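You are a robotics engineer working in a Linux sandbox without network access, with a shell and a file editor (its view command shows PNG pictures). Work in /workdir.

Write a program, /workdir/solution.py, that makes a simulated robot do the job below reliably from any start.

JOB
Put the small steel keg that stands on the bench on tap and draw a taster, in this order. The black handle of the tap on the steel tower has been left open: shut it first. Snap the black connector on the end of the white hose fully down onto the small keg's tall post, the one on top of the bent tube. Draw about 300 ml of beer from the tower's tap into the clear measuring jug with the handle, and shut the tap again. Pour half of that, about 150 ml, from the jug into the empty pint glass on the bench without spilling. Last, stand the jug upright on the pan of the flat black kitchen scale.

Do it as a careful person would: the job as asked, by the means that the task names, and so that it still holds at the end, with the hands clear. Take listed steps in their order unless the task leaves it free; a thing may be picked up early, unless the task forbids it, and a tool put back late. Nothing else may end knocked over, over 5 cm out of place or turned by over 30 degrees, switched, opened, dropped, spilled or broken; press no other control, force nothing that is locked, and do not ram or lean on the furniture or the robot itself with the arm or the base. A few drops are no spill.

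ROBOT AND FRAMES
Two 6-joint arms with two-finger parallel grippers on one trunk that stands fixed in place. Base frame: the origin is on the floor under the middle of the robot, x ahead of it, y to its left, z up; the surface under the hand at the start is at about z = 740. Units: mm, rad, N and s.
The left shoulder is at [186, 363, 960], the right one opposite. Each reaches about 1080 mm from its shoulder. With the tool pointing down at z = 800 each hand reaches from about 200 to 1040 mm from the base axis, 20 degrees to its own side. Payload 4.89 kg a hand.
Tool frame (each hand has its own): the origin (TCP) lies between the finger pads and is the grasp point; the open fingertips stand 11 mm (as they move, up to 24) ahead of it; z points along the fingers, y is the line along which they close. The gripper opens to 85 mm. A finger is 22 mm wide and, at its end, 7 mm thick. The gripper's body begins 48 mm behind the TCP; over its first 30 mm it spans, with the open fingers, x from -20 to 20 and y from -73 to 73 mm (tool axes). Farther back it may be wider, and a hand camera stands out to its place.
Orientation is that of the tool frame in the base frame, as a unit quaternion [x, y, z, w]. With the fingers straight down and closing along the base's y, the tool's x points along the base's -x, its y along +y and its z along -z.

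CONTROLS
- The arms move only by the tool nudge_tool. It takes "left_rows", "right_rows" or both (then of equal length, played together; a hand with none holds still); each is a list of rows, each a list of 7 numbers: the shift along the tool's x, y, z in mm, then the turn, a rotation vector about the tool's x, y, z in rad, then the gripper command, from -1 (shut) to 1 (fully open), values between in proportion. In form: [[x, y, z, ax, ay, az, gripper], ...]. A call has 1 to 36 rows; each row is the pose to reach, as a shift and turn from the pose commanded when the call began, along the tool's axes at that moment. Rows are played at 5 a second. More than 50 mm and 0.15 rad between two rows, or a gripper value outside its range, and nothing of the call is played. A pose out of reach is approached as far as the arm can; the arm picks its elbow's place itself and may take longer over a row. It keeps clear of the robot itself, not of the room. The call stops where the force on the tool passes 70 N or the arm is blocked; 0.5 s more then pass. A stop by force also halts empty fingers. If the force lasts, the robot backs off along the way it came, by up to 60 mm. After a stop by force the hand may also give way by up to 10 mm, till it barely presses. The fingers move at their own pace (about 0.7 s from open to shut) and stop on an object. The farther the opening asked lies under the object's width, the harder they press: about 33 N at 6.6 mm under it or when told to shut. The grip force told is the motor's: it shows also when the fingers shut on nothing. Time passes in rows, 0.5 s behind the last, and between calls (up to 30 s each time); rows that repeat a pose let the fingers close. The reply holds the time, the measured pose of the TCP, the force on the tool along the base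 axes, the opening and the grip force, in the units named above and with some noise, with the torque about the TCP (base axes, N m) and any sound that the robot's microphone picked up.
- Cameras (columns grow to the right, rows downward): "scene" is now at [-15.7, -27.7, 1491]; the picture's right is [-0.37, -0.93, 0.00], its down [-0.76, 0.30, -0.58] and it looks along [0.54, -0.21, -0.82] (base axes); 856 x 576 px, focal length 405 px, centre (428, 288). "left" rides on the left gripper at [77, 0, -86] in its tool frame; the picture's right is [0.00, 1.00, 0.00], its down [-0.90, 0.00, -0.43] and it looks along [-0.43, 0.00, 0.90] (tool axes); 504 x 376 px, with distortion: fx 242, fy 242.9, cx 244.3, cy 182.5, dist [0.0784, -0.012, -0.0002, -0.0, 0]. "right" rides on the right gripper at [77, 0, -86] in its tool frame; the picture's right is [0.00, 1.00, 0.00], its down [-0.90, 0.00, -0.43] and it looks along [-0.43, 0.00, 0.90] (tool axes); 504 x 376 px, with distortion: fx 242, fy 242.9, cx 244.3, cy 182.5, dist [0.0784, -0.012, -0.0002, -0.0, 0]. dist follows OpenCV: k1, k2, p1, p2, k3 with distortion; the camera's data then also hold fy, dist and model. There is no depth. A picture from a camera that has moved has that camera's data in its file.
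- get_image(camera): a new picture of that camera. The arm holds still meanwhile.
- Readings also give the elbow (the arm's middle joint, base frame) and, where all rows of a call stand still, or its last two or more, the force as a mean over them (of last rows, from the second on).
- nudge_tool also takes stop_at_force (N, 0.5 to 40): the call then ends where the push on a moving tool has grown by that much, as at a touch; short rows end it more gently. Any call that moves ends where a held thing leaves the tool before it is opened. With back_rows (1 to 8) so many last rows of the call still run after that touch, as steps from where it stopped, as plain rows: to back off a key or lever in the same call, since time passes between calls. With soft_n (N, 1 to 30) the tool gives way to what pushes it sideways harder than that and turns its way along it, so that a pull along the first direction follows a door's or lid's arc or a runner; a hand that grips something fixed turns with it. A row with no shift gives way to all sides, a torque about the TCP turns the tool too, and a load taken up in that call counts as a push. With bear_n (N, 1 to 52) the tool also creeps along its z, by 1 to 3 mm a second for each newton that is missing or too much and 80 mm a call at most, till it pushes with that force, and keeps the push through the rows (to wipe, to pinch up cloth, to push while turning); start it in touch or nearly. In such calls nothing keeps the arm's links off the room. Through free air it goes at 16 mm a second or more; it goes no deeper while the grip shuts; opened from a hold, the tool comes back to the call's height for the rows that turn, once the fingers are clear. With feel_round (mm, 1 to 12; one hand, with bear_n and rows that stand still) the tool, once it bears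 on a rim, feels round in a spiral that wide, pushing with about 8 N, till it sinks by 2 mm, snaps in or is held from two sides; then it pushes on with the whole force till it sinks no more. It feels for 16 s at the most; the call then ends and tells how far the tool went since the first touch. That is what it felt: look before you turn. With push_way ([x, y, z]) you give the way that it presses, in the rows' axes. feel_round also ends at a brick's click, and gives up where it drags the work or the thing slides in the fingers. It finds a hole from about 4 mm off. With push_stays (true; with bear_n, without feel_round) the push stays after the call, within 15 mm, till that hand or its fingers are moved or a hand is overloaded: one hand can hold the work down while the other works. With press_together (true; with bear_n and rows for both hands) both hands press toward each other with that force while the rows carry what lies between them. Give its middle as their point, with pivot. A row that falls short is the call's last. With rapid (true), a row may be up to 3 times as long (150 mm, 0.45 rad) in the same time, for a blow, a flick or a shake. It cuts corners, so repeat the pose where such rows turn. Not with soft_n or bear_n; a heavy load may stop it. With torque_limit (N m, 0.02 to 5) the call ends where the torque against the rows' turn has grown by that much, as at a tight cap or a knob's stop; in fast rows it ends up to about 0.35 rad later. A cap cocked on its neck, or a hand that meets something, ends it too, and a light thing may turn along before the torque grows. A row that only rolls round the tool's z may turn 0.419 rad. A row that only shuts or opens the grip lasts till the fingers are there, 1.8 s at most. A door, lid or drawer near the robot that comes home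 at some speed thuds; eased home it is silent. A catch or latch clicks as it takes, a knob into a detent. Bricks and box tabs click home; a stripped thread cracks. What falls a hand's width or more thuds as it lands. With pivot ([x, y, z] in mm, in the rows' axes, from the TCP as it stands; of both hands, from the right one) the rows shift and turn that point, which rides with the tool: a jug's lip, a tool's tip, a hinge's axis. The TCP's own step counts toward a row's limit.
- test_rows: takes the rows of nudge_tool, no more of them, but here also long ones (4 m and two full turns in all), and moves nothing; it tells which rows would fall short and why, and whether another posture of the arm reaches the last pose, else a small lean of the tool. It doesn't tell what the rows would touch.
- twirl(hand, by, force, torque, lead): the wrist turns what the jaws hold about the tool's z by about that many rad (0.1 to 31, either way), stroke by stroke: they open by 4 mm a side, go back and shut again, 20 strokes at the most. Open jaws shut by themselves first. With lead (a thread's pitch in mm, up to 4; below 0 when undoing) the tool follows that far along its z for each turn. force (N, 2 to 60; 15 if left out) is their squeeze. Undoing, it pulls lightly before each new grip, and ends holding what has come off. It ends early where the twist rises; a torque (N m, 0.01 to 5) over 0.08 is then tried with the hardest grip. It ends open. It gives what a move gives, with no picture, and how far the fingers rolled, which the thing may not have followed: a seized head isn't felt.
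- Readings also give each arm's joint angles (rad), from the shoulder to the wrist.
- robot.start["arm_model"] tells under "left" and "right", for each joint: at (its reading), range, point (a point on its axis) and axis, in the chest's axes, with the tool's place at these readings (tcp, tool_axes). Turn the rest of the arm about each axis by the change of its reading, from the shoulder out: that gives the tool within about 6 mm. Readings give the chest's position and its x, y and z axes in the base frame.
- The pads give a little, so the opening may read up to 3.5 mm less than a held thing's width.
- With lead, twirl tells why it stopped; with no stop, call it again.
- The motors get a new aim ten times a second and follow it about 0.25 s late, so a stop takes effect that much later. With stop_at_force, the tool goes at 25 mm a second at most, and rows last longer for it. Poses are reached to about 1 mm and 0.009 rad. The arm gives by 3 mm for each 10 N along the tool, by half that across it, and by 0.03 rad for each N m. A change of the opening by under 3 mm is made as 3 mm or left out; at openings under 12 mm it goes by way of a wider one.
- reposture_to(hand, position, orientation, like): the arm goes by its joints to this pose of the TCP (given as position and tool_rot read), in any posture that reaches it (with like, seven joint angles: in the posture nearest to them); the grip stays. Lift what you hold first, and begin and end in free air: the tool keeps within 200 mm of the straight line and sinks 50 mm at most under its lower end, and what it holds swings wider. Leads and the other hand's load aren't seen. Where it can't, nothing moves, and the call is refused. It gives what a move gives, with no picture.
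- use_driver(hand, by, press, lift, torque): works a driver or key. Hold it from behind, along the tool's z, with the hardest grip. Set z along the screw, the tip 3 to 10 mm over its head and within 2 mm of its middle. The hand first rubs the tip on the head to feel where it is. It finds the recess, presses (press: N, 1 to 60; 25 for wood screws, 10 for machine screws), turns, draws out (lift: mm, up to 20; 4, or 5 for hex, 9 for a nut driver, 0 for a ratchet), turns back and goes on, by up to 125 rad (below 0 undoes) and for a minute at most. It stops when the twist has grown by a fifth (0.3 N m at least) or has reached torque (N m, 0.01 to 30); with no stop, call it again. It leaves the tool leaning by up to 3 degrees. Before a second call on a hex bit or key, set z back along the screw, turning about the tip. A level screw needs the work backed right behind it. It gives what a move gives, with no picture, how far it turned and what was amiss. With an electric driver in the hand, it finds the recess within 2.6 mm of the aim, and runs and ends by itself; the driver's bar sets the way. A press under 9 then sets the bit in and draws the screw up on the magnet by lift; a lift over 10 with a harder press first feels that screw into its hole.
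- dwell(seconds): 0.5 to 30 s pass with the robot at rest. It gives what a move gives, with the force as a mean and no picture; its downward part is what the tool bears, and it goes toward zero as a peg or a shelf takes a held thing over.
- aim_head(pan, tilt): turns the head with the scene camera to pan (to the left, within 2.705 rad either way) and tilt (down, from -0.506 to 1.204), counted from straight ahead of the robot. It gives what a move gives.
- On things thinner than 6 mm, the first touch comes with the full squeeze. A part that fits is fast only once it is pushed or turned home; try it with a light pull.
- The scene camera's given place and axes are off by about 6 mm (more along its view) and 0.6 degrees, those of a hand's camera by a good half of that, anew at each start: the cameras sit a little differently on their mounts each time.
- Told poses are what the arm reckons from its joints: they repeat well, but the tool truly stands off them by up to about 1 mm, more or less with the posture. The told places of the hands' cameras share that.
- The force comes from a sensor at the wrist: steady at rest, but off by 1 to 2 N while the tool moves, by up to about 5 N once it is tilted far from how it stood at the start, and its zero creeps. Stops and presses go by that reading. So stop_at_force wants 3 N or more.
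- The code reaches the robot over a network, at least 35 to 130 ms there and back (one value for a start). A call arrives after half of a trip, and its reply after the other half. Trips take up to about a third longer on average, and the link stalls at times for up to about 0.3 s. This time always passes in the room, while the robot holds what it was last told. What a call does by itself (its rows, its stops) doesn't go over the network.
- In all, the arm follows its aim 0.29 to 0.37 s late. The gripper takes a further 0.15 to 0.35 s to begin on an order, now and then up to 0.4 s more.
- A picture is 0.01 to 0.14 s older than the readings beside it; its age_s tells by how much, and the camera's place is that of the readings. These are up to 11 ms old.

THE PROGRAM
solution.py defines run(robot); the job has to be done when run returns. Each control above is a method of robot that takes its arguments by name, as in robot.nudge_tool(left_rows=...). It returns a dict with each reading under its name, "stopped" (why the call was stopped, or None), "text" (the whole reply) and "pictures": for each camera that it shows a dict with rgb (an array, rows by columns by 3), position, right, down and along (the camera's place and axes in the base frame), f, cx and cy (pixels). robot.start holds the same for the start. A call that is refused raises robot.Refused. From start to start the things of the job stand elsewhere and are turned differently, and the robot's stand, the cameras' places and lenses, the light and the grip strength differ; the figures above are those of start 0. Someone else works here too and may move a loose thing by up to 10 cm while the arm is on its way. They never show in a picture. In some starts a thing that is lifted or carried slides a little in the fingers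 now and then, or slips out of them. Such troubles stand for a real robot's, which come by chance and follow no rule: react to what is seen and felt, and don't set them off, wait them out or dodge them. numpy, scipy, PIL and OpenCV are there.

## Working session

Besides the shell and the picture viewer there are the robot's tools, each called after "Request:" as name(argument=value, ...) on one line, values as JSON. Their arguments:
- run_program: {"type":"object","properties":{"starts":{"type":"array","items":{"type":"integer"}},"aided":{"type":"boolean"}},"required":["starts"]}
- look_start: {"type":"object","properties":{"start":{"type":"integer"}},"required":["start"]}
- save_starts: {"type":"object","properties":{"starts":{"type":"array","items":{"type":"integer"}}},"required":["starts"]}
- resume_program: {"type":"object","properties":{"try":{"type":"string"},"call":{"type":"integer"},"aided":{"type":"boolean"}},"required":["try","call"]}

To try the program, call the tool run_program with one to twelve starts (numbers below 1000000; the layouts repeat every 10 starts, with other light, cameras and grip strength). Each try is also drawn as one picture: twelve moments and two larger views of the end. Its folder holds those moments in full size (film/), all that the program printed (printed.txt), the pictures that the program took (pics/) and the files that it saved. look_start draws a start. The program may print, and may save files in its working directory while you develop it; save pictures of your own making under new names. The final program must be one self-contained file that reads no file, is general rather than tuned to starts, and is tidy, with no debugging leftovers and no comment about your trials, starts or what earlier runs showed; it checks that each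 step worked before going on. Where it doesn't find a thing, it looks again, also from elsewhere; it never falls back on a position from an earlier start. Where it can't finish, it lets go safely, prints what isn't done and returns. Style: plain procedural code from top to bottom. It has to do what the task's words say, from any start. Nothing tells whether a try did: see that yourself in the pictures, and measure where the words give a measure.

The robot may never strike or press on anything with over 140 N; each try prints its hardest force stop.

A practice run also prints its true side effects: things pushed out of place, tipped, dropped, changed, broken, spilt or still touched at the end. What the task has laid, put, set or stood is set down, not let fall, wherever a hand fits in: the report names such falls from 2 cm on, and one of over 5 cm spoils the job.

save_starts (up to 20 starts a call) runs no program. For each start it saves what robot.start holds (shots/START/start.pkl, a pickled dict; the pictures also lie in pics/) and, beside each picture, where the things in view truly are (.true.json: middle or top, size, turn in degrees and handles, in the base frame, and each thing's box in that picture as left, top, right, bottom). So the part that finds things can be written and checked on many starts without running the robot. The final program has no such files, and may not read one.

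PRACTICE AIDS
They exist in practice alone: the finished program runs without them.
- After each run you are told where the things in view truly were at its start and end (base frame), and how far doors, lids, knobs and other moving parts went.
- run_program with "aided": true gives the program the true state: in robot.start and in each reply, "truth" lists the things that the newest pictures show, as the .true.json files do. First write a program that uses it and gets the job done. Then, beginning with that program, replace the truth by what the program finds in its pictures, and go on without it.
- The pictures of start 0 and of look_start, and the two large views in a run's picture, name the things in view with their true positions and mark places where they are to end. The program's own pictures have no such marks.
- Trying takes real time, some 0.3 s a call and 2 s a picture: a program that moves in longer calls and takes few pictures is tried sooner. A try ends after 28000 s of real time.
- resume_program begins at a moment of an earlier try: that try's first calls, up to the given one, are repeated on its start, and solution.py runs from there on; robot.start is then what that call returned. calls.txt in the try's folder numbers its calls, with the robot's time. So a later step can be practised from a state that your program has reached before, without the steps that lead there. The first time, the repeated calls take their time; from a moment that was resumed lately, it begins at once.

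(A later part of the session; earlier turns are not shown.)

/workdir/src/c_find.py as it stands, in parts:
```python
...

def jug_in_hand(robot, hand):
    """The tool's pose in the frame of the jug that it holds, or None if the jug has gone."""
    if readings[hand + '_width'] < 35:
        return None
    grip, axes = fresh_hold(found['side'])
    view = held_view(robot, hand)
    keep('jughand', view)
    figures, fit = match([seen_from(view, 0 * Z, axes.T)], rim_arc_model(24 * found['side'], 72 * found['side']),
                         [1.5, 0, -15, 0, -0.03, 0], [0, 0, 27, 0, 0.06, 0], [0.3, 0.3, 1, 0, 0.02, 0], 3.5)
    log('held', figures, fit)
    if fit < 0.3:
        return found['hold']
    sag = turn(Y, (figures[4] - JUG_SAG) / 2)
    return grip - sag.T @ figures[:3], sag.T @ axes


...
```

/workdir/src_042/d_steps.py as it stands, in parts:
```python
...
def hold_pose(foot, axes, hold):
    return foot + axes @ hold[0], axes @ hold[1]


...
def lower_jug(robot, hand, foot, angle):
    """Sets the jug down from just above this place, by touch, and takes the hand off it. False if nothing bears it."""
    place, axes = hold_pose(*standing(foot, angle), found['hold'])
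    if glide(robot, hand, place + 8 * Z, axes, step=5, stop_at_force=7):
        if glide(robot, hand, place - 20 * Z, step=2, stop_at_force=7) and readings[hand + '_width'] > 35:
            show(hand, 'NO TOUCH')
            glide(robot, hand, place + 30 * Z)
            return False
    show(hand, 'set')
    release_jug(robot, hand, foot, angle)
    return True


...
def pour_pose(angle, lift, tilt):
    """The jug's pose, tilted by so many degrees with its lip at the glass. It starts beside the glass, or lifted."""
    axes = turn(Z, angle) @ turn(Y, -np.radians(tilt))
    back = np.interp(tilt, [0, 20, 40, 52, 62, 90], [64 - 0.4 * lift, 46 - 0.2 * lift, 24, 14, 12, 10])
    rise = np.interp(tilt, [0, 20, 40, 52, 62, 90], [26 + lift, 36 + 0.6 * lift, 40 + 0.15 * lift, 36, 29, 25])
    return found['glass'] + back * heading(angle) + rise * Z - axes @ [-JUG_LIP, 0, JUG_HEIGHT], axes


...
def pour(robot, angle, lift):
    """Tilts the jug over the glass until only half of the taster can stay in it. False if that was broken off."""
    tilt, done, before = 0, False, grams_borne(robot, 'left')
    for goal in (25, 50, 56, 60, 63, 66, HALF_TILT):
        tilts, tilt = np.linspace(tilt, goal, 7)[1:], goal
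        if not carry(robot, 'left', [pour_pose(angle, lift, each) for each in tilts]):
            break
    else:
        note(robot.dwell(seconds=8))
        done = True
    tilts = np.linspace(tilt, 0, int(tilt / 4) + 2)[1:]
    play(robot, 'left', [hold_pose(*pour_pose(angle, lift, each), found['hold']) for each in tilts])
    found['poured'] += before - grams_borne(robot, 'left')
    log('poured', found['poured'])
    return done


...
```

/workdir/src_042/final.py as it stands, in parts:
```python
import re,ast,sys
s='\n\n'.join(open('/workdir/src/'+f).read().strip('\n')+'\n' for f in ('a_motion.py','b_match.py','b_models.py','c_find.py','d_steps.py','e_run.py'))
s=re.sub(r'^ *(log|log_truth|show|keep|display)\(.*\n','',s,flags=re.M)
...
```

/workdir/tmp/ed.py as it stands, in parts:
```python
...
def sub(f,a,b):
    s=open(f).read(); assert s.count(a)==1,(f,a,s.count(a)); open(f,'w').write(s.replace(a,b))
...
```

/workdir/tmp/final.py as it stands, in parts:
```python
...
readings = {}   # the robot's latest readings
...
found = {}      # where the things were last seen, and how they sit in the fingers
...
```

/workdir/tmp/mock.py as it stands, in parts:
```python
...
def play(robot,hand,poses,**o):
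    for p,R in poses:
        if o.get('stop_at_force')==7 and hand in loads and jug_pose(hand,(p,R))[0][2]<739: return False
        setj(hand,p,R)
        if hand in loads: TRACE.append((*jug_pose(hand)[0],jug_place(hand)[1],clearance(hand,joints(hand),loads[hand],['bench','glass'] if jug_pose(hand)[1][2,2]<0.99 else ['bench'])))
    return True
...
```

View /workdir/tmp/v.png

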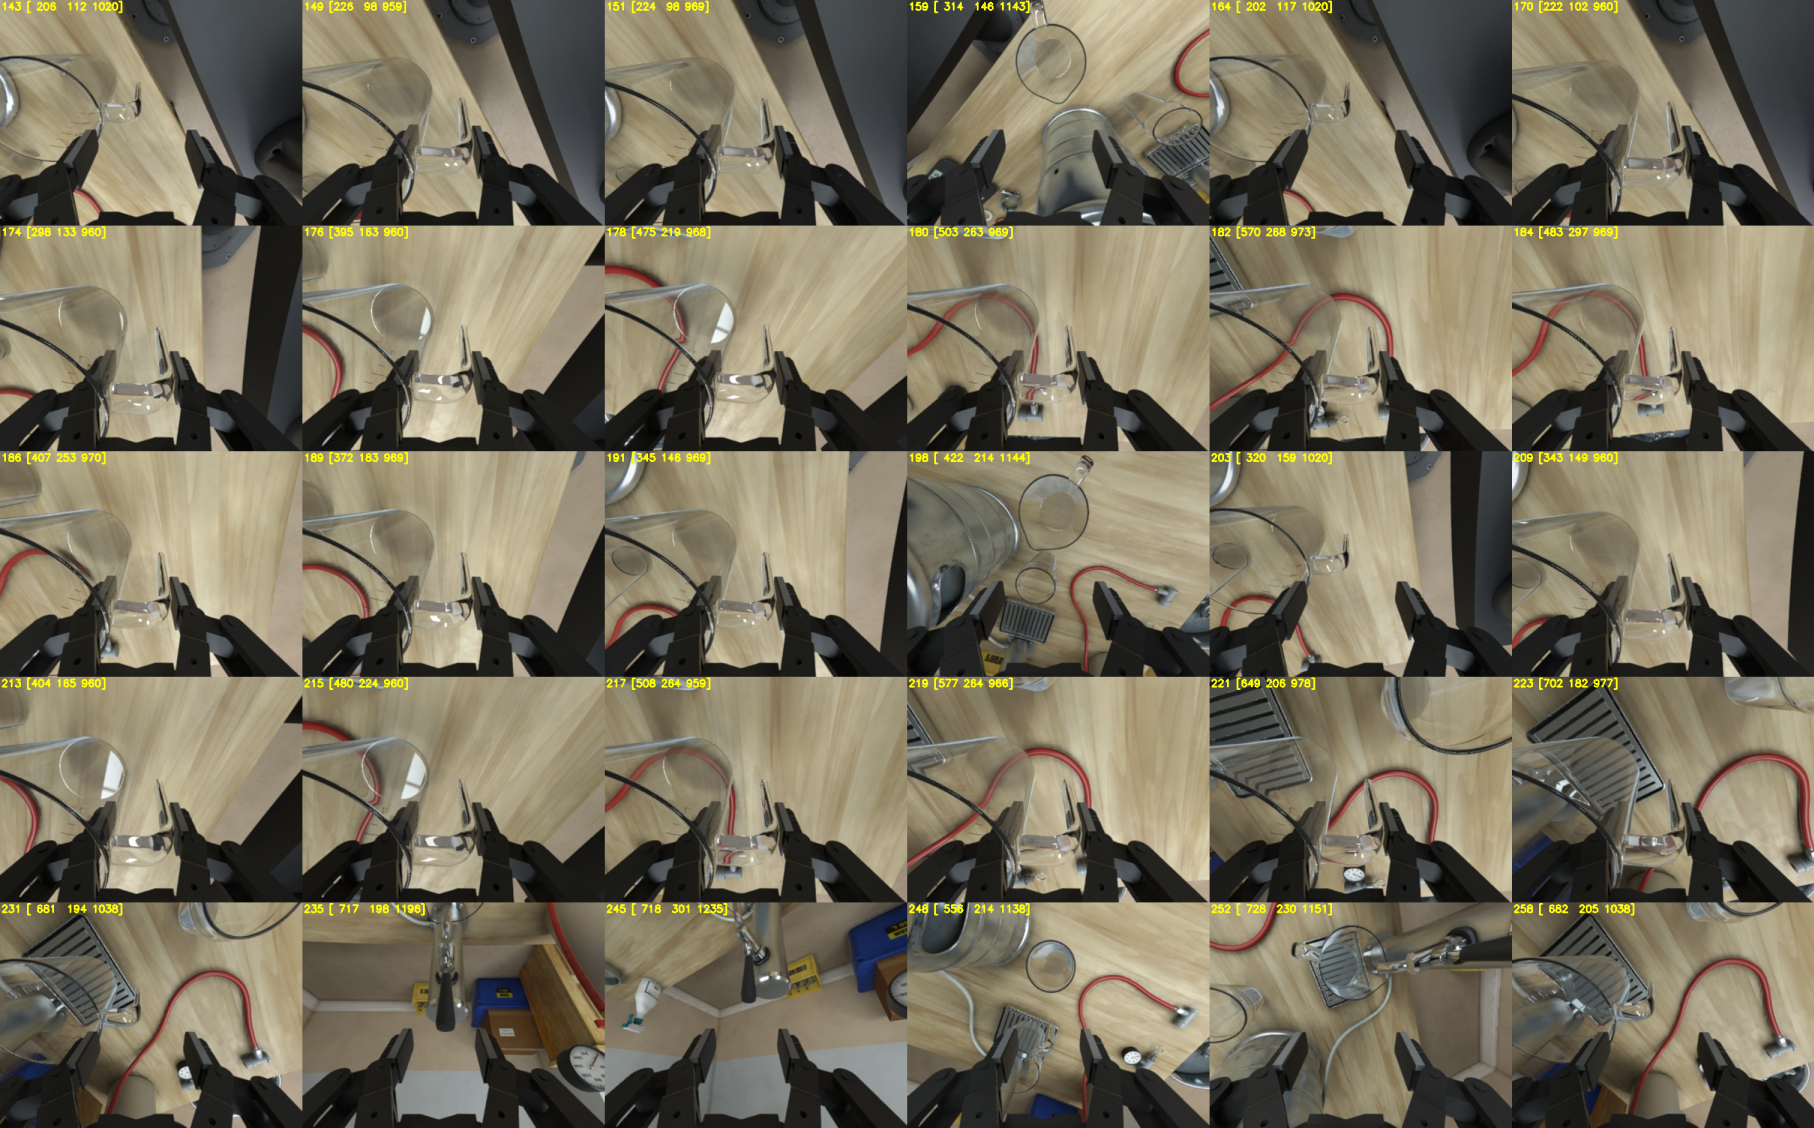

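```bash
cd /workdir/tmp; cat > e17.py <<'EOF'
from ed import *
sub('c_find.py','''def jug_in_hand(robot, hand):
    """The tool's pose in the frame of the jug that it holds, or None if the jug has gone."""
    if readings[hand + '_width'] < 35:
''','''def jug_is_gripped(hand):
    return readings[hand + '_width'] > 35


def jug_in_hand(robot, hand):
    """The tool's pose in the frame of the jug that it holds, or None if the jug has gone."""
    if not jug_is_gripped(hand):
''')
sub('d_steps.py',"stop_at_force=7) and readings[hand + '_width'] > 35:","stop_at_force=7) and jug_is_gripped(hand):")
sub('d_steps.py',"        if readings[hand + '_width'] < 35:\n","        if not jug_is_gripped(hand):\n")
sub('d_steps.py','''    tilts = np.linspace(tilt, 0, int(tilt / 4) + 2)[1:]
    play(robot, 'left', [hold_pose(*pour_pose(angle, lift, each), found['hold']) for each in tilts])
    found['poured'] +=''','''    if jug_is_gripped('left'):
        tilts = np.linspace(tilt, 0, int(tilt / 4) + 2)[1:]
        play(robot, 'left', [hold_pose(*pour_pose(angle, lift, each), found['hold']) for each in tilts])
    if not jug_is_gripped('left'):
        print('The jug left the fingers during the pour: beer may be spilt, and the glass may get less than half.')
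        return False
    found['poured'] +=''')
EOF
python3 e17.py; cd /workdir; python3 src/final.py solution.py | tail -3; diff tmp/final_042.py solution.py; (python3 -m pycodestyle --max-line-length=120 solution.py || true) 2>&1 | head; grep -n -i -E "start [0-9]|trial|debug|log\(|show\(|keep\(|open\(|truth|pickle" solution.py; cd tmp; python3 mock.py "[6,8]" | cut -c1-200; rm -rf ../src_045; cp -r ../src ../src_045; cp ../solution.py final_045.py
```

```text
unused local shift_jug {'hold'}
unused local take_jug {'hold'}
1618 lines
799a800,803
> def jug_is_gripped(hand):
>     return readings[hand + '_width'] > 35
> 
> 
802c806
<     if readings[hand + '_width'] < 35:
---
>     if not jug_is_gripped(hand):
1400c1404
<         if glide(robot, hand, place - 20 * Z, step=2, stop_at_force=7) and readings[hand + '_width'] > 35:
---
>         if glide(robot, hand, place - 20 * Z, step=2, stop_at_force=7) and jug_is_gripped(hand):
1429c1433
<         if readings[hand + '_width'] < 35:
---
>         if not jug_is_gripped(hand):
1515,1516c1519,1524
<     tilts = np.linspace(tilt, 0, int(tilt / 4) + 2)[1:]
<     play(robot, 'left', [hold_pose(*pour_pose(angle, lift, each), found['hold']) for each in tilts])
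---
>     if jug_is_gripped('left'):
>         tilts = np.linspace(tilt, 0, int(tilt / 4) + 2)[1:]
>         play(robot, 'left', [hold_pose(*pour_pose(angle, lift, each), found['hold']) for each in tilts])
>     if not jug_is_gripped('left'):
>         print('The jug left the fingers during the pour: beer may be spilt, and the glass may get less than half.')
>         return False
python3.13: No module named pycodestyle
369:        shifts, trials = np.linspace(-span, span, 21), figures + np.vstack([0 * steps, np.diag(steps / 10)])
372:            for kind, strokes in model(trials, view['position']):
((0, 0), (271, 222, -61), (619, 170)) [766 167]@130,s1,q-2.2>57 [504 210]@121,s1,q0.8>26 pour149/L0/18/c12 [502 238]@149,s-1,q-2.6>6 [264  50]@241,s-1,q-2.1>26 [ 358 -470]@210,s-1,q1.4>41 minroom 9 hi
((50, 0), (400, 184, -90), (680, 378)) [808 154]@170,s-1,q0.4>33 [547 210]@172,s1,q1.6>19 pour230/L0/11/c50 [593 275]@230,s-1,q-1.5>11 [327  30]@230,s-1,q-0.6>24 [ 408 -470]@224,s-1,q1.5>37 minroom 16
```

```bash
cd /workdir; sed -i 's/\btrials\b/varied/g' src/b_match.py; python3 src/final.py solution.py | tail -1; grep -n "varied" solution.py; rm -rf src_045; cp -r src src_045; cp solution.py tmp/final_045.py; python3 -c "import solution"
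```

```text
1618 lines
369:        shifts, varied = np.linspace(-span, span, 21), figures + np.vstack([0 * steps, np.diag(steps / 10)])
372:            for kind, strokes in model(varied, view['position']):
```

Request:
run_program(starts=[410,411,412,413,414,416])

```text
start 410: the program ran to its end; ended at 529 s after 295 calls; force stops 0; side effects: none; picture: runs/045_start410/film.png
truly, at the start (base frame, mm): tap handle middle [788.0, 150.0, 1074.0], turned to 32.0 degrees (shut 0.0, open 32.0); small keg beer post middle [480.0, -70.0, 1194.0], turned to 0.0 degrees (shut 0.0, open 180.0); measuring jug middle [270.0, 73.0, 812.0], turned -116.0 degrees; pint glass middle [571.0, 159.0, 815.0], turned 94.0 degrees; kitchen scale pan top [358.0, -470.0, 758.0], turned -90.0 degrees; small keg gas post middle [516.0, -32.0, 1081.0], turned to 0.0 degrees (shut 0.0, open 180.0); small keg clamp swing bolt middle [507.0, -91.0, 1057.0], turned to 0.1 degrees (shut 0.0, open 95.0); small keg clamp middle [492.0, -45.0, 1057.0], turned -98.0 degrees; small keg clamp wing nut middle [538.0, -96.0, 1057.0], turned to 4.8 degrees (shut 0.0, open 2520.0); small keg clamp jaw middle [530.0, -48.0, 1057.0], turned to -0.2 degrees (shut 0.0, open 115.0); small keg cap middle [508.0, -45.0, 983.0], turned 0.0 degrees
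truly, at the end (base frame, mm): tap handle middle [820.0, 150.0, 1083.0], turned to 0.0 degrees (shut 0.0, open 32.0); small keg beer post middle [480.0, -70.0, 1194.0], turned to 0.0 degrees (shut 0.0, open 180.0); measuring jug middle [359.0, -458.0, 830.0], turned 73.0 degrees; pint glass middle [571.0, 159.0, 815.0], turned 94.0 degrees; kitchen scale pan top [358.0, -470.0, 758.0], turned -90.0 degrees; black beer disconnect middle [462.0, -80.0, 1213.0], turned -154.0 degrees; black beer disconnect collar middle [479.0, -71.0, 1200.0], slid to -0.0 (shut 0.0, open 4.0)
truly, parts that move: tap handle turns from 0 (shut) to 32 (open) degrees: 32 at the start, -0 to 32 on the way, 0 at the end; small keg beer post turns from 0 (shut) to 180 (open) degrees: 0 at the start, 0 to 0 on the way, 0 at the end; small keg gas post turns from 0 (shut) to 180 (open) degrees: 0 at the start, 0 to 0 on the way, 0 at the end; small keg clamp swing bolt turns from 0 (shut) to 95 (open) degrees: 0.1 at the start, 0.1 to 0.2 on the way, 0.2 at the end; small keg clamp wing nut turns from 0 (shut) to 2520 (open) degrees: 4.8 at the start, 4.8 to 5.3 on the way, 5.3 at the end; small keg clamp jaw turns from 0 (shut) to 115 (open) degrees: -0.2 at the start, -0.2 to -0.2 on the way, -0.2 at the end; regulator knob turns from 0 (shut) to 300 (open) degrees: 0 at the start, 0 to 0 on the way, 0 at the end; gas bottle valve turns from 0 (shut) to 270 (open) degrees: 0 at the start, 0 to 0 on the way, 0 at the end

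start 411: the program ran to its end; ended at 508 s after 279 calls; force stops 0; side effects: none; picture: runs/045_start411/film.png
truly, at the start (base frame, mm): tap handle middle [788.0, 150.0, 1074.0], turned to 32.0 degrees (shut 0.0, open 32.0); small keg beer post middle [480.0, -70.0, 1194.0], turned to 0.0 degrees (shut 0.0, open 180.0); measuring jug middle [295.0, 171.0, 812.0], turned -3.0 degrees; pint glass middle [437.0, 501.0, 815.0], turned 180.0 degrees; kitchen scale pan top [358.0, -470.0, 758.0], turned -90.0 degrees; small keg gas post middle [516.0, -32.0, 1081.0], turned to 0.0 degrees (shut 0.0, open 180.0); small keg clamp swing bolt middle [507.0, -91.0, 1057.0], turned to 0.1 degrees (shut 0.0, open 95.0); small keg clamp middle [492.0, -45.0, 1057.0], turned -98.0 degrees; small keg clamp wing nut middle [538.0, -96.0, 1057.0], turned to 4.8 degrees (shut 0.0, open 2520.0); small keg clamp jaw middle [530.0, -48.0, 1057.0], turned to -0.2 degrees (shut 0.0, open 115.0); small keg cap middle [508.0, -45.0, 983.0], turned 0.0 degrees
truly, at the end (base frame, mm): tap handle middle [820.0, 150.0, 1083.0], turned to 0.0 degrees (shut 0.0, open 32.0); small keg beer post middle [480.0, -70.0, 1194.0], turned to 0.0 degrees (shut 0.0, open 180.0); measuring jug middle [347.0, -481.0, 830.0], turned -134.0 degrees; pint glass middle [437.0, 501.0, 815.0], turned 180.0 degrees; kitchen scale pan top [358.0, -470.0, 758.0], turned -90.0 degrees; black beer disconnect middle [463.0, -81.0, 1213.0], turned -150.0 degrees; black beer disconnect collar middle [479.0, -71.0, 1200.0], slid to -0.0 (shut 0.0, open 4.0)
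truly, parts that move: tap handle turns from 0 (shut) to 32 (open) degrees: 32 at the start, 0 to 32 on the way, 0 at the end; small keg beer post turns from 0 (shut) to 180 (open) degrees: 0 at the start, 0 to 0 on the way, 0 at the end; small keg gas post turns from 0 (shut) to 180 (open) degrees: 0 at the start, 0 to 0 on the way, -0 at the end; small keg clamp swing bolt turns from 0 (shut) to 95 (open) degrees: 0.1 at the start, 0.1 to 0.2 on the way, 0.2 at the end; small keg clamp wing nut turns from 0 (shut) to 2520 (open) degrees: 4.8 at the start, 4.8 to 5.2 on the way, 5.2 at the end; small keg clamp jaw turns from 0 (shut) to 115 (open) degrees: -0.2 at the start, -0.2 to -0.2 on the way, -0.2 at the end; regulator knob turns from 0 (shut) to 300 (open) degrees: 0 at the start, 0 to 0 on the way, 0 at the end; gas bottle valve turns from 0 (shut) to 270 (open) degrees: 0 at the start, 0 to 0 on the way, 0 at the end

start 412: the program ran to its end; ended at 538 s after 293 calls; force stops 0; side effects: none; picture: runs/045_start412/film.png
truly, at the start (base frame, mm): tap handle middle [788.0, 150.0, 1074.0], turned to 32.0 degrees (shut 0.0, open 32.0); small keg beer post middle [480.0, -70.0, 1194.0], turned to 0.0 degrees (shut 0.0, open 180.0); measuring jug middle [391.0, 264.0, 812.0], turned 172.0 degrees; pint glass middle [623.0, 167.0, 815.0], turned -92.0 degrees; kitchen scale pan top [358.0, -470.0, 758.0], turned -90.0 degrees; small keg clamp swing bolt middle [507.0, -91.0, 1057.0], turned to 0.1 degrees (shut 0.0, open 95.0); small keg gas post middle [516.0, -32.0, 1081.0], turned to 0.0 degrees (shut 0.0, open 180.0); small keg clamp middle [492.0, -45.0, 1057.0], turned -98.0 degrees; small keg clamp wing nut middle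 [538.0, -96.0, 1057.0], turned to 4.8 degrees (shut 0.0, open 2520.0); small keg clamp jaw middle [530.0, -48.0, 1057.0], turned to -0.2 degrees (shut 0.0, open 115.0); small keg cap middle [508.0, -45.0, 983.0], turned 0.0 degrees
truly, at the end (base frame, mm): tap handle middle [820.0, 150.0, 1083.0], turned to 0.0 degrees (shut 0.0, open 32.0); small keg beer post middle [480.0, -70.0, 1194.0], turned to 0.0 degrees (shut 0.0, open 180.0); measuring jug middle [362.0, -454.0, 830.0], turned 75.0 degrees; pint glass middle [623.0, 167.0, 815.0], turned -92.0 degrees; kitchen scale pan top [358.0, -470.0, 758.0], turned -90.0 degrees; black beer disconnect middle [463.0, -81.0, 1213.0], turned -152.0 degrees; black beer disconnect collar middle [479.0, -71.0, 1200.0], slid to -0.0 (shut 0.0, open 4.0)
truly, parts that move: tap handle turns from 0 (shut) to 32 (open) degrees: 32 at the start, -0 to 32 on the way, 0 at the end; small keg beer post turns from 0 (shut) to 180 (open) degrees: 0 at the start, 0 to 0 on the way, 0 at the end; small keg clamp swing bolt turns from 0 (shut) to 95 (open) degrees: 0.1 at the start, 0.1 to 0.2 on the way, 0.2 at the end; small keg gas post turns from 0 (shut) to 180 (open) degrees: 0 at the start, 0 to 0 on the way, 0 at the end; small keg clamp wing nut turns from 0 (shut) to 2520 (open) degrees: 4.8 at the start, 4.8 to 5.2 on the way, 5.2 at the end; small keg clamp jaw turns from 0 (shut) to 115 (open) degrees: -0.2 at the start, -0.2 to -0.2 on the way, -0.2 at the end; regulator knob turns from 0 (shut) to 300 (open) degrees: 0 at the start, 0 to 0 on the way, 0 at the end; gas bottle valve turns from 0 (shut) to 270 (open) degrees: 0 at the start, 0 to 0 on the way, 0 at the end

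start 413: the program ran to its end; ended at 643 s after 346 calls; force stops 0; side effects: none; picture: runs/045_start413/film.png
truly, at the start (base frame, mm): tap handle middle [888.0, 100.0, 1074.0], turned to 32.0 degrees (shut 0.0, open 32.0); small keg beer post middle [580.0, -120.0, 1194.0], turned to 0.0 degrees (shut 0.0, open 180.0); measuring jug middle [363.0, 298.0, 812.0], turned 36.0 degrees; pint glass middle [709.0, 122.0, 815.0], turned -29.0 degrees; kitchen scale pan top [458.0, -520.0, 758.0], turned -90.0 degrees; small keg clamp middle [592.0, -95.0, 1057.0], turned -98.0 degrees; small keg gas post middle [616.0, -82.0, 1081.0], turned to 0.0 degrees (shut 0.0, open 180.0); small keg clamp swing bolt middle [607.0, -141.0, 1057.0], turned to 0.1 degrees (shut 0.0, open 95.0); small keg clamp jaw middle [630.0, -98.0, 1057.0], turned to -0.2 degrees (shut 0.0, open 115.0); small keg clamp wing nut middle [638.0, -146.0, 1057.0], turned to 4.8 degrees (shut 0.0, open 2520.0); small keg cap middle [608.0, -95.0, 983.0], turned 0.0 degrees
truly, at the end (base frame, mm): tap handle middle [920.0, 100.0, 1083.0], turned to 0.1 degrees (shut 0.0, open 32.0); small keg beer post middle [580.0, -120.0, 1194.0], turned to 0.0 degrees (shut 0.0, open 180.0); measuring jug middle [462.0, -505.0, 830.0], turned 75.0 degrees; pint glass middle [709.0, 122.0, 815.0], turned -29.0 degrees; kitchen scale pan top [458.0, -520.0, 758.0], turned -90.0 degrees; black beer disconnect middle [561.0, -128.0, 1213.0], turned -167.0 degrees; black beer disconnect collar middle [579.0, -121.0, 1200.0], slid to -0.0 (shut 0.0, open 4.0)
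truly, parts that move: tap handle turns from 0 (shut) to 32 (open) degrees: 32 at the start, 0 to 32 on the way, 0.1 at the end; small keg beer post turns from 0 (shut) to 180 (open) degrees: 0 at the start, 0 to 0 on the way, 0 at the end; small keg gas post turns from 0 (shut) to 180 (open) degrees: 0 at the start, 0 to 0 on the way, 0 at the end; small keg clamp swing bolt turns from 0 (shut) to 95 (open) degrees: 0.1 at the start, 0.1 to 0.2 on the way, 0.2 at the end; small keg clamp jaw turns from 0 (shut) to 115 (open) degrees: -0.2 at the start, -0.2 to -0.2 on the way, -0.2 at the end; small keg clamp wing nut turns from 0 (shut) to 2520 (open) degrees: 4.8 at the start, 4.8 to 5.9 on the way, 5.9 at the end; grey gas disconnect collar slides from 0 (shut) to 4 (open) mm: -0 at the start, -0 to -0 on the way, -0 at the end; bleeder pull ring slides from 0 (shut) to 5 (open) mm: -0 at the start, -0 to -0 on the way, -0 at the end

start 414: the program ran to its end; ended at 578 s after 313 calls; force stops 0; side effects: none; picture: runs/045_start414/film.png
truly, at the start (base frame, mm): tap handle middle [788.0, 200.0, 1074.0], turned to 32.0 degrees (shut 0.0, open 32.0); small keg beer post middle [480.0, -20.0, 1194.0], turned to 0.0 degrees (shut 0.0, open 180.0); measuring jug middle [319.0, 505.0, 812.0], turned -82.0 degrees; pint glass middle [468.0, 266.0, 815.0], turned 82.0 degrees; kitchen scale pan top [358.0, -420.0, 758.0], turned -90.0 degrees; small keg gas post middle [516.0, 18.0, 1081.0], turned to 0.0 degrees (shut 0.0, open 180.0); small keg clamp swing bolt middle [507.0, -41.0, 1057.0], turned to 0.1 degrees (shut 0.0, open 95.0); small keg clamp middle [492.0, 5.0, 1057.0], turned -98.0 degrees; small keg clamp wing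 nut middle [538.0, -46.0, 1057.0], turned to 4.8 degrees (shut 0.0, open 2520.0); small keg clamp jaw middle [530.0, 2.0, 1057.0], turned to -0.2 degrees (shut 0.0, open 115.0); small keg cap middle [508.0, 5.0, 983.0], turned 0.0 degrees
truly, at the end (base frame, mm): tap handle middle [820.0, 200.0, 1083.0], turned to 0.0 degrees (shut 0.0, open 32.0); small keg beer post middle [480.0, -20.0, 1194.0], turned to 0.0 degrees (shut 0.0, open 180.0); measuring jug middle [347.0, -431.0, 830.0], turned -134.0 degrees; pint glass middle [468.0, 266.0, 815.0], turned 82.0 degrees; kitchen scale pan top [358.0, -420.0, 758.0], turned -90.0 degrees; black beer disconnect middle [463.0, -31.0, 1213.0], turned -152.0 degrees
truly, parts that move: tap handle turns from 0 (shut) to 32 (open) degrees: 32 at the start, 0 to 32 on the way, 0 at the end; small keg beer post turns from 0 (shut) to 180 (open) degrees: 0 at the start, 0 to 0 on the way, 0 at the end; small keg gas post turns from 0 (shut) to 180 (open) degrees: 0 at the start, 0 to 0 on the way, 0 at the end; small keg clamp swing bolt turns from 0 (shut) to 95 (open) degrees: 0.1 at the start, 0.1 to 0.2 on the way, 0.2 at the end; small keg clamp wing nut turns from 0 (shut) to 2520 (open) degrees: 4.8 at the start, 4.8 to 5.8 on the way, 5.8 at the end; small keg clamp jaw turns from 0 (shut) to 115 (open) degrees: -0.2 at the start, -0.2 to -0.2 on the way, -0.2 at the end; regulator knob turns from 0 (shut) to 300 (open) degrees: 0 at the start, 0 to 0 on the way, 0 at the end; gas bottle valve turns from 0 (shut) to 270 (open) degrees: 0 at the start, 0 to 0 on the way, 0 at the end

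start 416: the program ran to its end; ended at 507 s after 276 calls; force stops 0; side effects: none; picture: runs/045_start416/film.png
truly, at the start (base frame, mm): tap handle middle [788.0, 150.0, 1074.0], turned to 32.0 degrees (shut 0.0, open 32.0); small keg beer post middle [480.0, -70.0, 1194.0], turned to 0.0 degrees (shut 0.0, open 180.0); measuring jug middle [271.0, 222.0, 812.0], turned -61.0 degrees; pint glass middle [619.0, 170.0, 815.0], turned -136.0 degrees; kitchen scale pan top [358.0, -470.0, 758.0], turned -90.0 degrees; small keg clamp swing bolt middle [507.0, -91.0, 1057.0], turned to 0.1 degrees (shut 0.0, open 95.0); small keg gas post middle [516.0, -32.0, 1081.0], turned to 0.0 degrees (shut 0.0, open 180.0); small keg clamp middle [492.0, -45.0, 1057.0], turned -98.0 degrees; small keg clamp wing nut middle [538.0, -96.0, 1057.0], turned to 4.8 degrees (shut 0.0, open 2520.0); small keg clamp jaw middle [530.0, -48.0, 1057.0], turned to -0.2 degrees (shut 0.0, open 115.0); small keg cap middle [508.0, -45.0, 983.0], turned 0.0 degrees
truly, at the end (base frame, mm): tap handle middle [820.0, 150.0, 1083.0], turned to -0.0 degrees (shut 0.0, open 32.0); small keg beer post middle [480.0, -70.0, 1194.0], turned to 0.0 degrees (shut 0.0, open 180.0); measuring jug middle [361.0, -457.0, 830.0], turned 75.0 degrees; pint glass middle [619.0, 170.0, 815.0], turned -136.0 degrees; kitchen scale pan top [358.0, -470.0, 758.0], turned -90.0 degrees; black beer disconnect middle [463.0, -81.0, 1213.0], turned -151.0 degrees; black beer disconnect collar middle [479.0, -71.0, 1200.0], slid to -0.0 (shut 0.0, open 4.0)
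truly, parts that move: tap handle turns from 0 (shut) to 32 (open) degrees: 32 at the start, -0 to 32 on the way, -0 at the end; small keg beer post turns from 0 (shut) to 180 (open) degrees: 0 at the start, 0 to 0 on the way, 0 at the end; small keg clamp swing bolt turns from 0 (shut) to 95 (open) degrees: 0.1 at the start, 0.1 to 0.2 on the way, 0.2 at the end; small keg gas post turns from 0 (shut) to 180 (open) degrees: 0 at the start, 0 to 0 on the way, 0 at the end; small keg clamp wing nut turns from 0 (shut) to 2520 (open) degrees: 4.8 at the start, 4.8 to 5.2 on the way, 5.2 at the end; small keg clamp jaw turns from 0 (shut) to 115 (open) degrees: -0.2 at the start, -0.2 to -0.2 on the way, -0.2 at the end; regulator knob turns from 0 (shut) to 300 (open) degrees: 0 at the start, 0 to 0 on the way, 0 at the end; gas bottle valve turns from 0 (shut) to 270 (open) degrees: 0 at the start, 0 to 0 on the way, 0 at the end
```

Request:
run_program(starts=[415,417,418,419,426,428])

```text
start 415: the program ran to its end; ended at 504 s after 272 calls; force stops 0; side effects: none; picture: runs/046_start415/film.png
truly, at the start (base frame, mm): tap handle middle [838.0, 200.0, 1074.0], turned to 32.0 degrees (shut 0.0, open 32.0); small keg beer post middle [530.0, -20.0, 1194.0], turned to 0.0 degrees (shut 0.0, open 180.0); measuring jug middle [323.0, 135.0, 812.0], turned 150.0 degrees; pint glass middle [586.0, 205.0, 815.0], turned 0.0 degrees; kitchen scale pan top [408.0, -420.0, 758.0], turned -90.0 degrees; small keg gas post middle [566.0, 18.0, 1081.0], turned to 0.0 degrees (shut 0.0, open 180.0); small keg clamp middle [542.0, 5.0, 1057.0], turned -98.0 degrees; small keg clamp swing bolt middle [557.0, -41.0, 1057.0], turned to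 0.1 degrees (shut 0.0, open 95.0); small keg clamp wing nut middle [588.0, -46.0, 1057.0], turned to 4.8 degrees (shut 0.0, open 2520.0); small keg clamp jaw middle [580.0, 2.0, 1057.0], turned to -0.2 degrees (shut 0.0, open 115.0); small keg cap middle [558.0, 5.0, 983.0], turned 0.0 degrees
truly, at the end (base frame, mm): tap handle middle [870.0, 200.0, 1083.0], turned to 0.0 degrees (shut 0.0, open 32.0); small keg beer post middle [530.0, -20.0, 1194.0], turned to 0.0 degrees (shut 0.0, open 180.0); measuring jug middle [410.0, -407.0, 830.0], turned 75.0 degrees; pint glass middle [586.0, 205.0, 815.0], turned 0.0 degrees; kitchen scale pan top [408.0, -420.0, 758.0], turned -90.0 degrees
truly, parts that move: tap handle turns from 0 (shut) to 32 (open) degrees: 32 at the start, 0 to 32 on the way, 0 at the end; small keg beer post turns from 0 (shut) to 180 (open) degrees: 0 at the start, 0 to 0 on the way, 0 at the end; small keg gas post turns from 0 (shut) to 180 (open) degrees: 0 at the start, 0 to 0 on the way, 0 at the end; small keg clamp swing bolt turns from 0 (shut) to 95 (open) degrees: 0.1 at the start, 0.1 to 0.2 on the way, 0.2 at the end; small keg clamp wing nut turns from 0 (shut) to 2520 (open) degrees: 4.8 at the start, 4.8 to 5.1 on the way, 5.1 at the end; small keg clamp jaw turns from 0 (shut) to 115 (open) degrees: -0.2 at the start, -0.2 to -0.2 on the way, -0.2 at the end; regulator knob turns from 0 (shut) to 300 (open) degrees: 0 at the start, 0 to 0 on the way, 0 at the end; black beer disconnect collar slides from 0 (shut) to 4 (open) mm: -0 at the start, -0 to -0 on the way, -0 at the end

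start 417: the program ran to its end; ended at 511 s after 286 calls; force stops 0; side effects: jug tipped; spilled 29 ml or g; jug is still touched; jug was dropped, not set down; something was spilt; picture: runs/046_start417/film.png
truly, at the start (base frame, mm): tap handle middle [838.0, 150.0, 1074.0], turned to 32.0 degrees (shut 0.0, open 32.0); small keg beer post middle [530.0, -70.0, 1194.0], turned to 0.0 degrees (shut 0.0, open 180.0); measuring jug middle [302.0, 342.0, 812.0], turned 78.0 degrees; pint glass middle [522.0, 216.0, 815.0], turned 162.0 degrees; kitchen scale pan top [408.0, -470.0, 758.0], turned -90.0 degrees; small keg gas post middle [566.0, -31.0, 1081.0], turned to 0.0 degrees (shut 0.0, open 180.0); small keg clamp middle [542.0, -45.0, 1057.0], turned -98.0 degrees; small keg clamp swing bolt middle [557.0, -91.0, 1057.0], turned to 0.1 degrees (shut 0.0, open 95.0); small keg clamp wing nut middle [588.0, -96.0, 1057.0], turned to 4.8 degrees (shut 0.0, open 2520.0); small keg clamp jaw middle [580.0, -48.0, 1057.0], turned to -0.2 degrees (shut 0.0, open 115.0); small keg cap middle [558.0, -45.0, 983.0], turned 0.0 degrees
truly, at the end (base frame, mm): tap handle middle [870.0, 150.0, 1083.0], turned to 0.0 degrees (shut 0.0, open 32.0); small keg beer post middle [530.0, -70.0, 1194.0], turned to 0.0 degrees (shut 0.0, open 180.0); measuring jug middle [243.0, 321.0, 814.0], turned 107.0 degrees; pint glass middle [522.0, 216.0, 815.0], turned 162.0 degrees; kitchen scale pan top [408.0, -470.0, 758.0], turned -90.0 degrees; black beer disconnect middle [512.0, -79.0, 1213.0], turned -158.0 degrees; black beer disconnect collar middle [529.0, -71.0, 1200.0], slid to -0.0 (shut 0.0, open 4.0)
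truly, parts that move: tap handle turns from 0 (shut) to 32 (open) degrees: 32 at the start, 0 to 32 on the way, 0 at the end; small keg beer post turns from 0 (shut) to 180 (open) degrees: 0 at the start, 0 to 0 on the way, 0 at the end; small keg gas post turns from 0 (shut) to 180 (open) degrees: 0 at the start, 0 to 0 on the way, 0 at the end; small keg clamp swing bolt turns from 0 (shut) to 95 (open) degrees: 0.1 at the start, 0.1 to 0.2 on the way, 0.2 at the end; small keg clamp wing nut turns from 0 (shut) to 2520 (open) degrees: 4.8 at the start, 4.8 to 5.1 on the way, 5.1 at the end; small keg clamp jaw turns from 0 (shut) to 115 (open) degrees: -0.2 at the start, -0.2 to -0.2 on the way, -0.2 at the end; regulator knob turns from 0 (shut) to 300 (open) degrees: 0 at the start, 0 to 0 on the way, 0 at the end; grey gas disconnect collar slides from 0 (shut) to 4 (open) mm: -0 at the start, -0 to -0 on the way, -0 at the end
The jug left the fingers during the pour: beer may be spilt, and the glass may get less than half.
Stopped: the jug is not to be found. Not done: pour half into the glass; stand the jug on the scale.

start 418: the program ran to its end; ended at 483 s after 276 calls; force stops 0; side effects: none; picture: runs/046_start418/film.png
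truly, at the start (base frame, mm): tap handle middle [838.0, 150.0, 1074.0], turned to 32.0 degrees (shut 0.0, open 32.0); small keg beer post middle [530.0, -70.0, 1194.0], turned to 0.0 degrees (shut 0.0, open 180.0); measuring jug middle [400.0, 184.0, 812.0], turned -90.0 degrees; pint glass middle [680.0, 378.0, 815.0], turned -13.0 degrees; kitchen scale pan top [408.0, -470.0, 758.0], turned -90.0 degrees; small keg gas post middle [566.0, -32.0, 1081.0], turned to 0.0 degrees (shut 0.0, open 180.0); small keg clamp middle [542.0, -45.0, 1057.0], turned -98.0 degrees; small keg clamp swing bolt middle [557.0, -91.0, 1057.0], turned to 0.1 degrees (shut 0.0, open 95.0); small keg clamp jaw middle [580.0, -48.0, 1057.0], turned to -0.2 degrees (shut 0.0, open 115.0); small keg clamp wing nut middle [588.0, -96.0, 1057.0], turned to 4.8 degrees (shut 0.0, open 2520.0); small keg cap middle [558.0, -45.0, 983.0], turned 0.0 degrees
truly, at the end (base frame, mm): tap handle middle [870.0, 150.0, 1083.0], turned to -0.0 degrees (shut 0.0, open 32.0); small keg beer post middle [530.0, -70.0, 1194.0], turned to 0.0 degrees (shut 0.0, open 180.0); measuring jug middle [397.0, -480.0, 830.0], turned -135.0 degrees; pint glass middle [680.0, 378.0, 815.0], turned -13.0 degrees; kitchen scale pan top [408.0, -470.0, 758.0], turned -90.0 degrees; black beer disconnect middle [513.0, -82.0, 1213.0], turned -147.0 degrees; black beer disconnect collar middle [529.0, -71.0, 1200.0], slid to -0.0 (shut 0.0, open 4.0)
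truly, parts that move: tap handle turns from 0 (shut) to 32 (open) degrees: 32 at the start, 0 to 32 on the way, -0 at the end; small keg beer post turns from 0 (shut) to 180 (open) degrees: 0 at the start, 0 to 0 on the way, 0 at the end; small keg gas post turns from 0 (shut) to 180 (open) degrees: 0 at the start, 0 to 0 on the way, 0 at the end; small keg clamp swing bolt turns from 0 (shut) to 95 (open) degrees: 0.1 at the start, 0.1 to 0.2 on the way, 0.2 at the end; small keg clamp jaw turns from 0 (shut) to 115 (open) degrees: -0.2 at the start, -0.2 to -0.2 on the way, -0.2 at the end; small keg clamp wing nut turns from 0 (shut) to 2520 (open) degrees: 4.8 at the start, 4.8 to 5.4 on the way, 5.4 at the end; regulator knob turns from 0 (shut) to 300 (open) degrees: 0 at the start, 0 to 0 on the way, 0 at the end; gas shut-off lever turns from 0 (shut) to 90 (open) degrees: 0 at the start, 0 to 0 on the way, 0 at the end

start 419: the program ran to its end; ended at 495 s after 281 calls; force stops 0; side effects: none; picture: runs/046_start419/film.png
truly, at the start (base frame, mm): tap handle middle [788.0, 150.0, 1074.0], turned to 32.0 degrees (shut 0.0, open 32.0); small keg beer post middle [480.0, -70.0, 1194.0], turned to 0.0 degrees (shut 0.0, open 180.0); measuring jug middle [301.0, 327.0, 812.0], turned 11.0 degrees; pint glass middle [440.0, 464.0, 815.0], turned -6.0 degrees; kitchen scale pan top [358.0, -470.0, 758.0], turned -90.0 degrees; small keg gas post middle [516.0, -32.0, 1081.0], turned to 0.0 degrees (shut 0.0, open 180.0); small keg clamp middle [492.0, -45.0, 1057.0], turned -98.0 degrees; small keg clamp swing bolt middle [507.0, -91.0, 1057.0], turned to 0.1 degrees (shut 0.0, open 95.0); small keg clamp wing nut middle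 [538.0, -96.0, 1057.0], turned to 4.8 degrees (shut 0.0, open 2520.0); small keg clamp jaw middle [530.0, -48.0, 1057.0], turned to -0.2 degrees (shut 0.0, open 115.0); small keg cap middle [508.0, -45.0, 983.0], turned 0.0 degrees
truly, at the end (base frame, mm): tap handle middle [820.0, 150.0, 1083.0], turned to 0.0 degrees (shut 0.0, open 32.0); small keg beer post middle [480.0, -70.0, 1194.0], turned to 0.0 degrees (shut 0.0, open 180.0); measuring jug middle [343.0, -481.0, 830.0], turned -132.0 degrees; pint glass middle [440.0, 464.0, 815.0], turned -6.0 degrees; kitchen scale pan top [358.0, -470.0, 758.0], turned -90.0 degrees; black beer disconnect middle [462.0, -79.0, 1213.0], turned -158.0 degrees; black beer disconnect collar middle [479.0, -71.0, 1200.0], slid to -0.0 (shut 0.0, open 4.0)
truly, parts that move: tap handle turns from 0 (shut) to 32 (open) degrees: 32 at the start, -0 to 32 on the way, 0 at the end; small keg beer post turns from 0 (shut) to 180 (open) degrees: 0 at the start, 0 to 0 on the way, 0 at the end; small keg gas post turns from 0 (shut) to 180 (open) degrees: 0 at the start, 0 to 0 on the way, 0 at the end; small keg clamp swing bolt turns from 0 (shut) to 95 (open) degrees: 0.1 at the start, 0.1 to 0.2 on the way, 0.2 at the end; small keg clamp wing nut turns from 0 (shut) to 2520 (open) degrees: 4.8 at the start, 4.8 to 5.8 on the way, 5.8 at the end; small keg clamp jaw turns from 0 (shut) to 115 (open) degrees: -0.2 at the start, -0.2 to -0.2 on the way, -0.2 at the end; regulator knob turns from 0 (shut) to 300 (open) degrees: 0 at the start, 0 to 0 on the way, 0 at the end; gas bottle valve turns from 0 (shut) to 270 (open) degrees: 0 at the start, 0 to 0 on the way, 0 at the end

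start 426: the program ran to its end; ended at 504 s after 280 calls; force stops 0; side effects: none; picture: runs/046_start426/film.png
truly, at the start (base frame, mm): tap handle middle [788.0, 150.0, 1074.0], turned to 32.0 degrees (shut 0.0, open 32.0); small keg beer post middle [480.0, -70.0, 1194.0], turned to 0.0 degrees (shut 0.0, open 180.0); measuring jug middle [271.0, 222.0, 812.0], turned -61.0 degrees; pint glass middle [619.0, 170.0, 815.0], turned -136.0 degrees; kitchen scale pan top [358.0, -470.0, 758.0], turned -90.0 degrees; small keg gas post middle [516.0, -31.0, 1081.0], turned to 0.0 degrees (shut 0.0, open 180.0); small keg clamp middle [492.0, -45.0, 1057.0], turned -98.0 degrees; small keg clamp swing bolt middle [507.0, -91.0, 1057.0], turned to 0.1 degrees (shut 0.0, open 95.0); small keg clamp wing nut middle [538.0, -96.0, 1057.0], turned to 4.8 degrees (shut 0.0, open 2520.0); small keg clamp jaw middle [530.0, -48.0, 1057.0], turned to -0.2 degrees (shut 0.0, open 115.0); small keg cap middle [508.0, -45.0, 983.0], turned 0.0 degrees
truly, at the end (base frame, mm): tap handle middle [820.0, 150.0, 1083.0], turned to 0.0 degrees (shut 0.0, open 32.0); small keg beer post middle [480.0, -70.0, 1194.0], turned to 0.0 degrees (shut 0.0, open 180.0); measuring jug middle [360.0, -454.0, 830.0], turned 75.0 degrees; pint glass middle [619.0, 170.0, 815.0], turned -136.0 degrees; kitchen scale pan top [358.0, -470.0, 758.0], turned -90.0 degrees; black beer disconnect middle [463.0, -82.0, 1213.0], turned -147.0 degrees; black beer disconnect collar middle [479.0, -71.0, 1200.0], slid to -0.0 (shut 0.0, open 4.0)
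truly, parts that move: tap handle turns from 0 (shut) to 32 (open) degrees: 32 at the start, -0 to 32 on the way, 0 at the end; small keg beer post turns from 0 (shut) to 180 (open) degrees: 0 at the start, 0 to 0 on the way, 0 at the end; small keg gas post turns from 0 (shut) to 180 (open) degrees: 0 at the start, 0 to 0 on the way, 0 at the end; small keg clamp swing bolt turns from 0 (shut) to 95 (open) degrees: 0.1 at the start, 0.1 to 0.2 on the way, 0.2 at the end; small keg clamp wing nut turns from 0 (shut) to 2520 (open) degrees: 4.8 at the start, 4.8 to 5.2 on the way, 5.2 at the end; small keg clamp jaw turns from 0 (shut) to 115 (open) degrees: -0.2 at the start, -0.2 to -0.2 on the way, -0.2 at the end; regulator knob turns from 0 (shut) to 300 (open) degrees: 0 at the start, 0 to 0 on the way, 0 at the end; gas bottle valve turns from 0 (shut) to 270 (open) degrees: 0 at the start, 0 to 0 on the way, 0 at the end

start 428: the program ran to its end; ended at 524 s after 292 calls; force stops 0; side effects: none; picture: runs/046_start428/film.png
truly, at the start (base frame, mm): tap handle middle [838.0, 150.0, 1074.0], turned to 32.0 degrees (shut 0.0, open 32.0); small keg beer post middle [530.0, -70.0, 1194.0], turned to 0.0 degrees (shut 0.0, open 180.0); measuring jug middle [400.0, 184.0, 812.0], turned -90.0 degrees; pint glass middle [680.0, 378.0, 815.0], turned -13.0 degrees; kitchen scale pan top [408.0, -470.0, 758.0], turned -90.0 degrees; small keg gas post middle [566.0, -31.0, 1081.0], turned to 0.0 degrees (shut 0.0, open 180.0); small keg clamp middle [542.0, -45.0, 1057.0], turned -98.0 degrees; small keg clamp swing bolt middle [557.0, -91.0, 1057.0], turned to 0.1 degrees (shut 0.0, open 95.0); small keg clamp wing nut middle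 [588.0, -96.0, 1057.0], turned to 4.8 degrees (shut 0.0, open 2520.0); small keg clamp jaw middle [580.0, -48.0, 1057.0], turned to -0.2 degrees (shut 0.0, open 115.0); small keg cap middle [558.0, -45.0, 983.0], turned 0.0 degrees
truly, at the end (base frame, mm): tap handle middle [870.0, 150.0, 1083.0], turned to 0.0 degrees (shut 0.0, open 32.0); small keg beer post middle [530.0, -70.0, 1194.0], turned to 0.0 degrees (shut 0.0, open 180.0); measuring jug middle [395.0, -482.0, 830.0], turned -133.0 degrees; pint glass middle [680.0, 378.0, 815.0], turned -13.0 degrees; kitchen scale pan top [408.0, -470.0, 758.0], turned -90.0 degrees; black beer disconnect middle [512.0, -78.0, 1213.0], turned -164.0 degrees; black beer disconnect collar middle [529.0, -71.0, 1200.0], slid to -0.0 (shut 0.0, open 4.0)
truly, parts that move: tap handle turns from 0 (shut) to 32 (open) degrees: 32 at the start, 0 to 32 on the way, 0 at the end; small keg beer post turns from 0 (shut) to 180 (open) degrees: 0 at the start, 0 to 0 on the way, 0 at the end; small keg gas post turns from 0 (shut) to 180 (open) degrees: 0 at the start, 0 to 0 on the way, 0 at the end; small keg clamp swing bolt turns from 0 (shut) to 95 (open) degrees: 0.1 at the start, 0.1 to 0.2 on the way, 0.2 at the end; small keg clamp wing nut turns from 0 (shut) to 2520 (open) degrees: 4.8 at the start, 4.8 to 5.3 on the way, 5.3 at the end; small keg clamp jaw turns from 0 (shut) to 115 (open) degrees: -0.2 at the start, -0.2 to -0.2 on the way, -0.2 at the end; regulator knob turns from 0 (shut) to 300 (open) degrees: 0 at the start, 0 to 0 on the way, 0 at the end; gas shut-off lever turns from 0 (shut) to 90 (open) degrees: 0 at the start, 0 to 0 on the way, 0 at the end
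```

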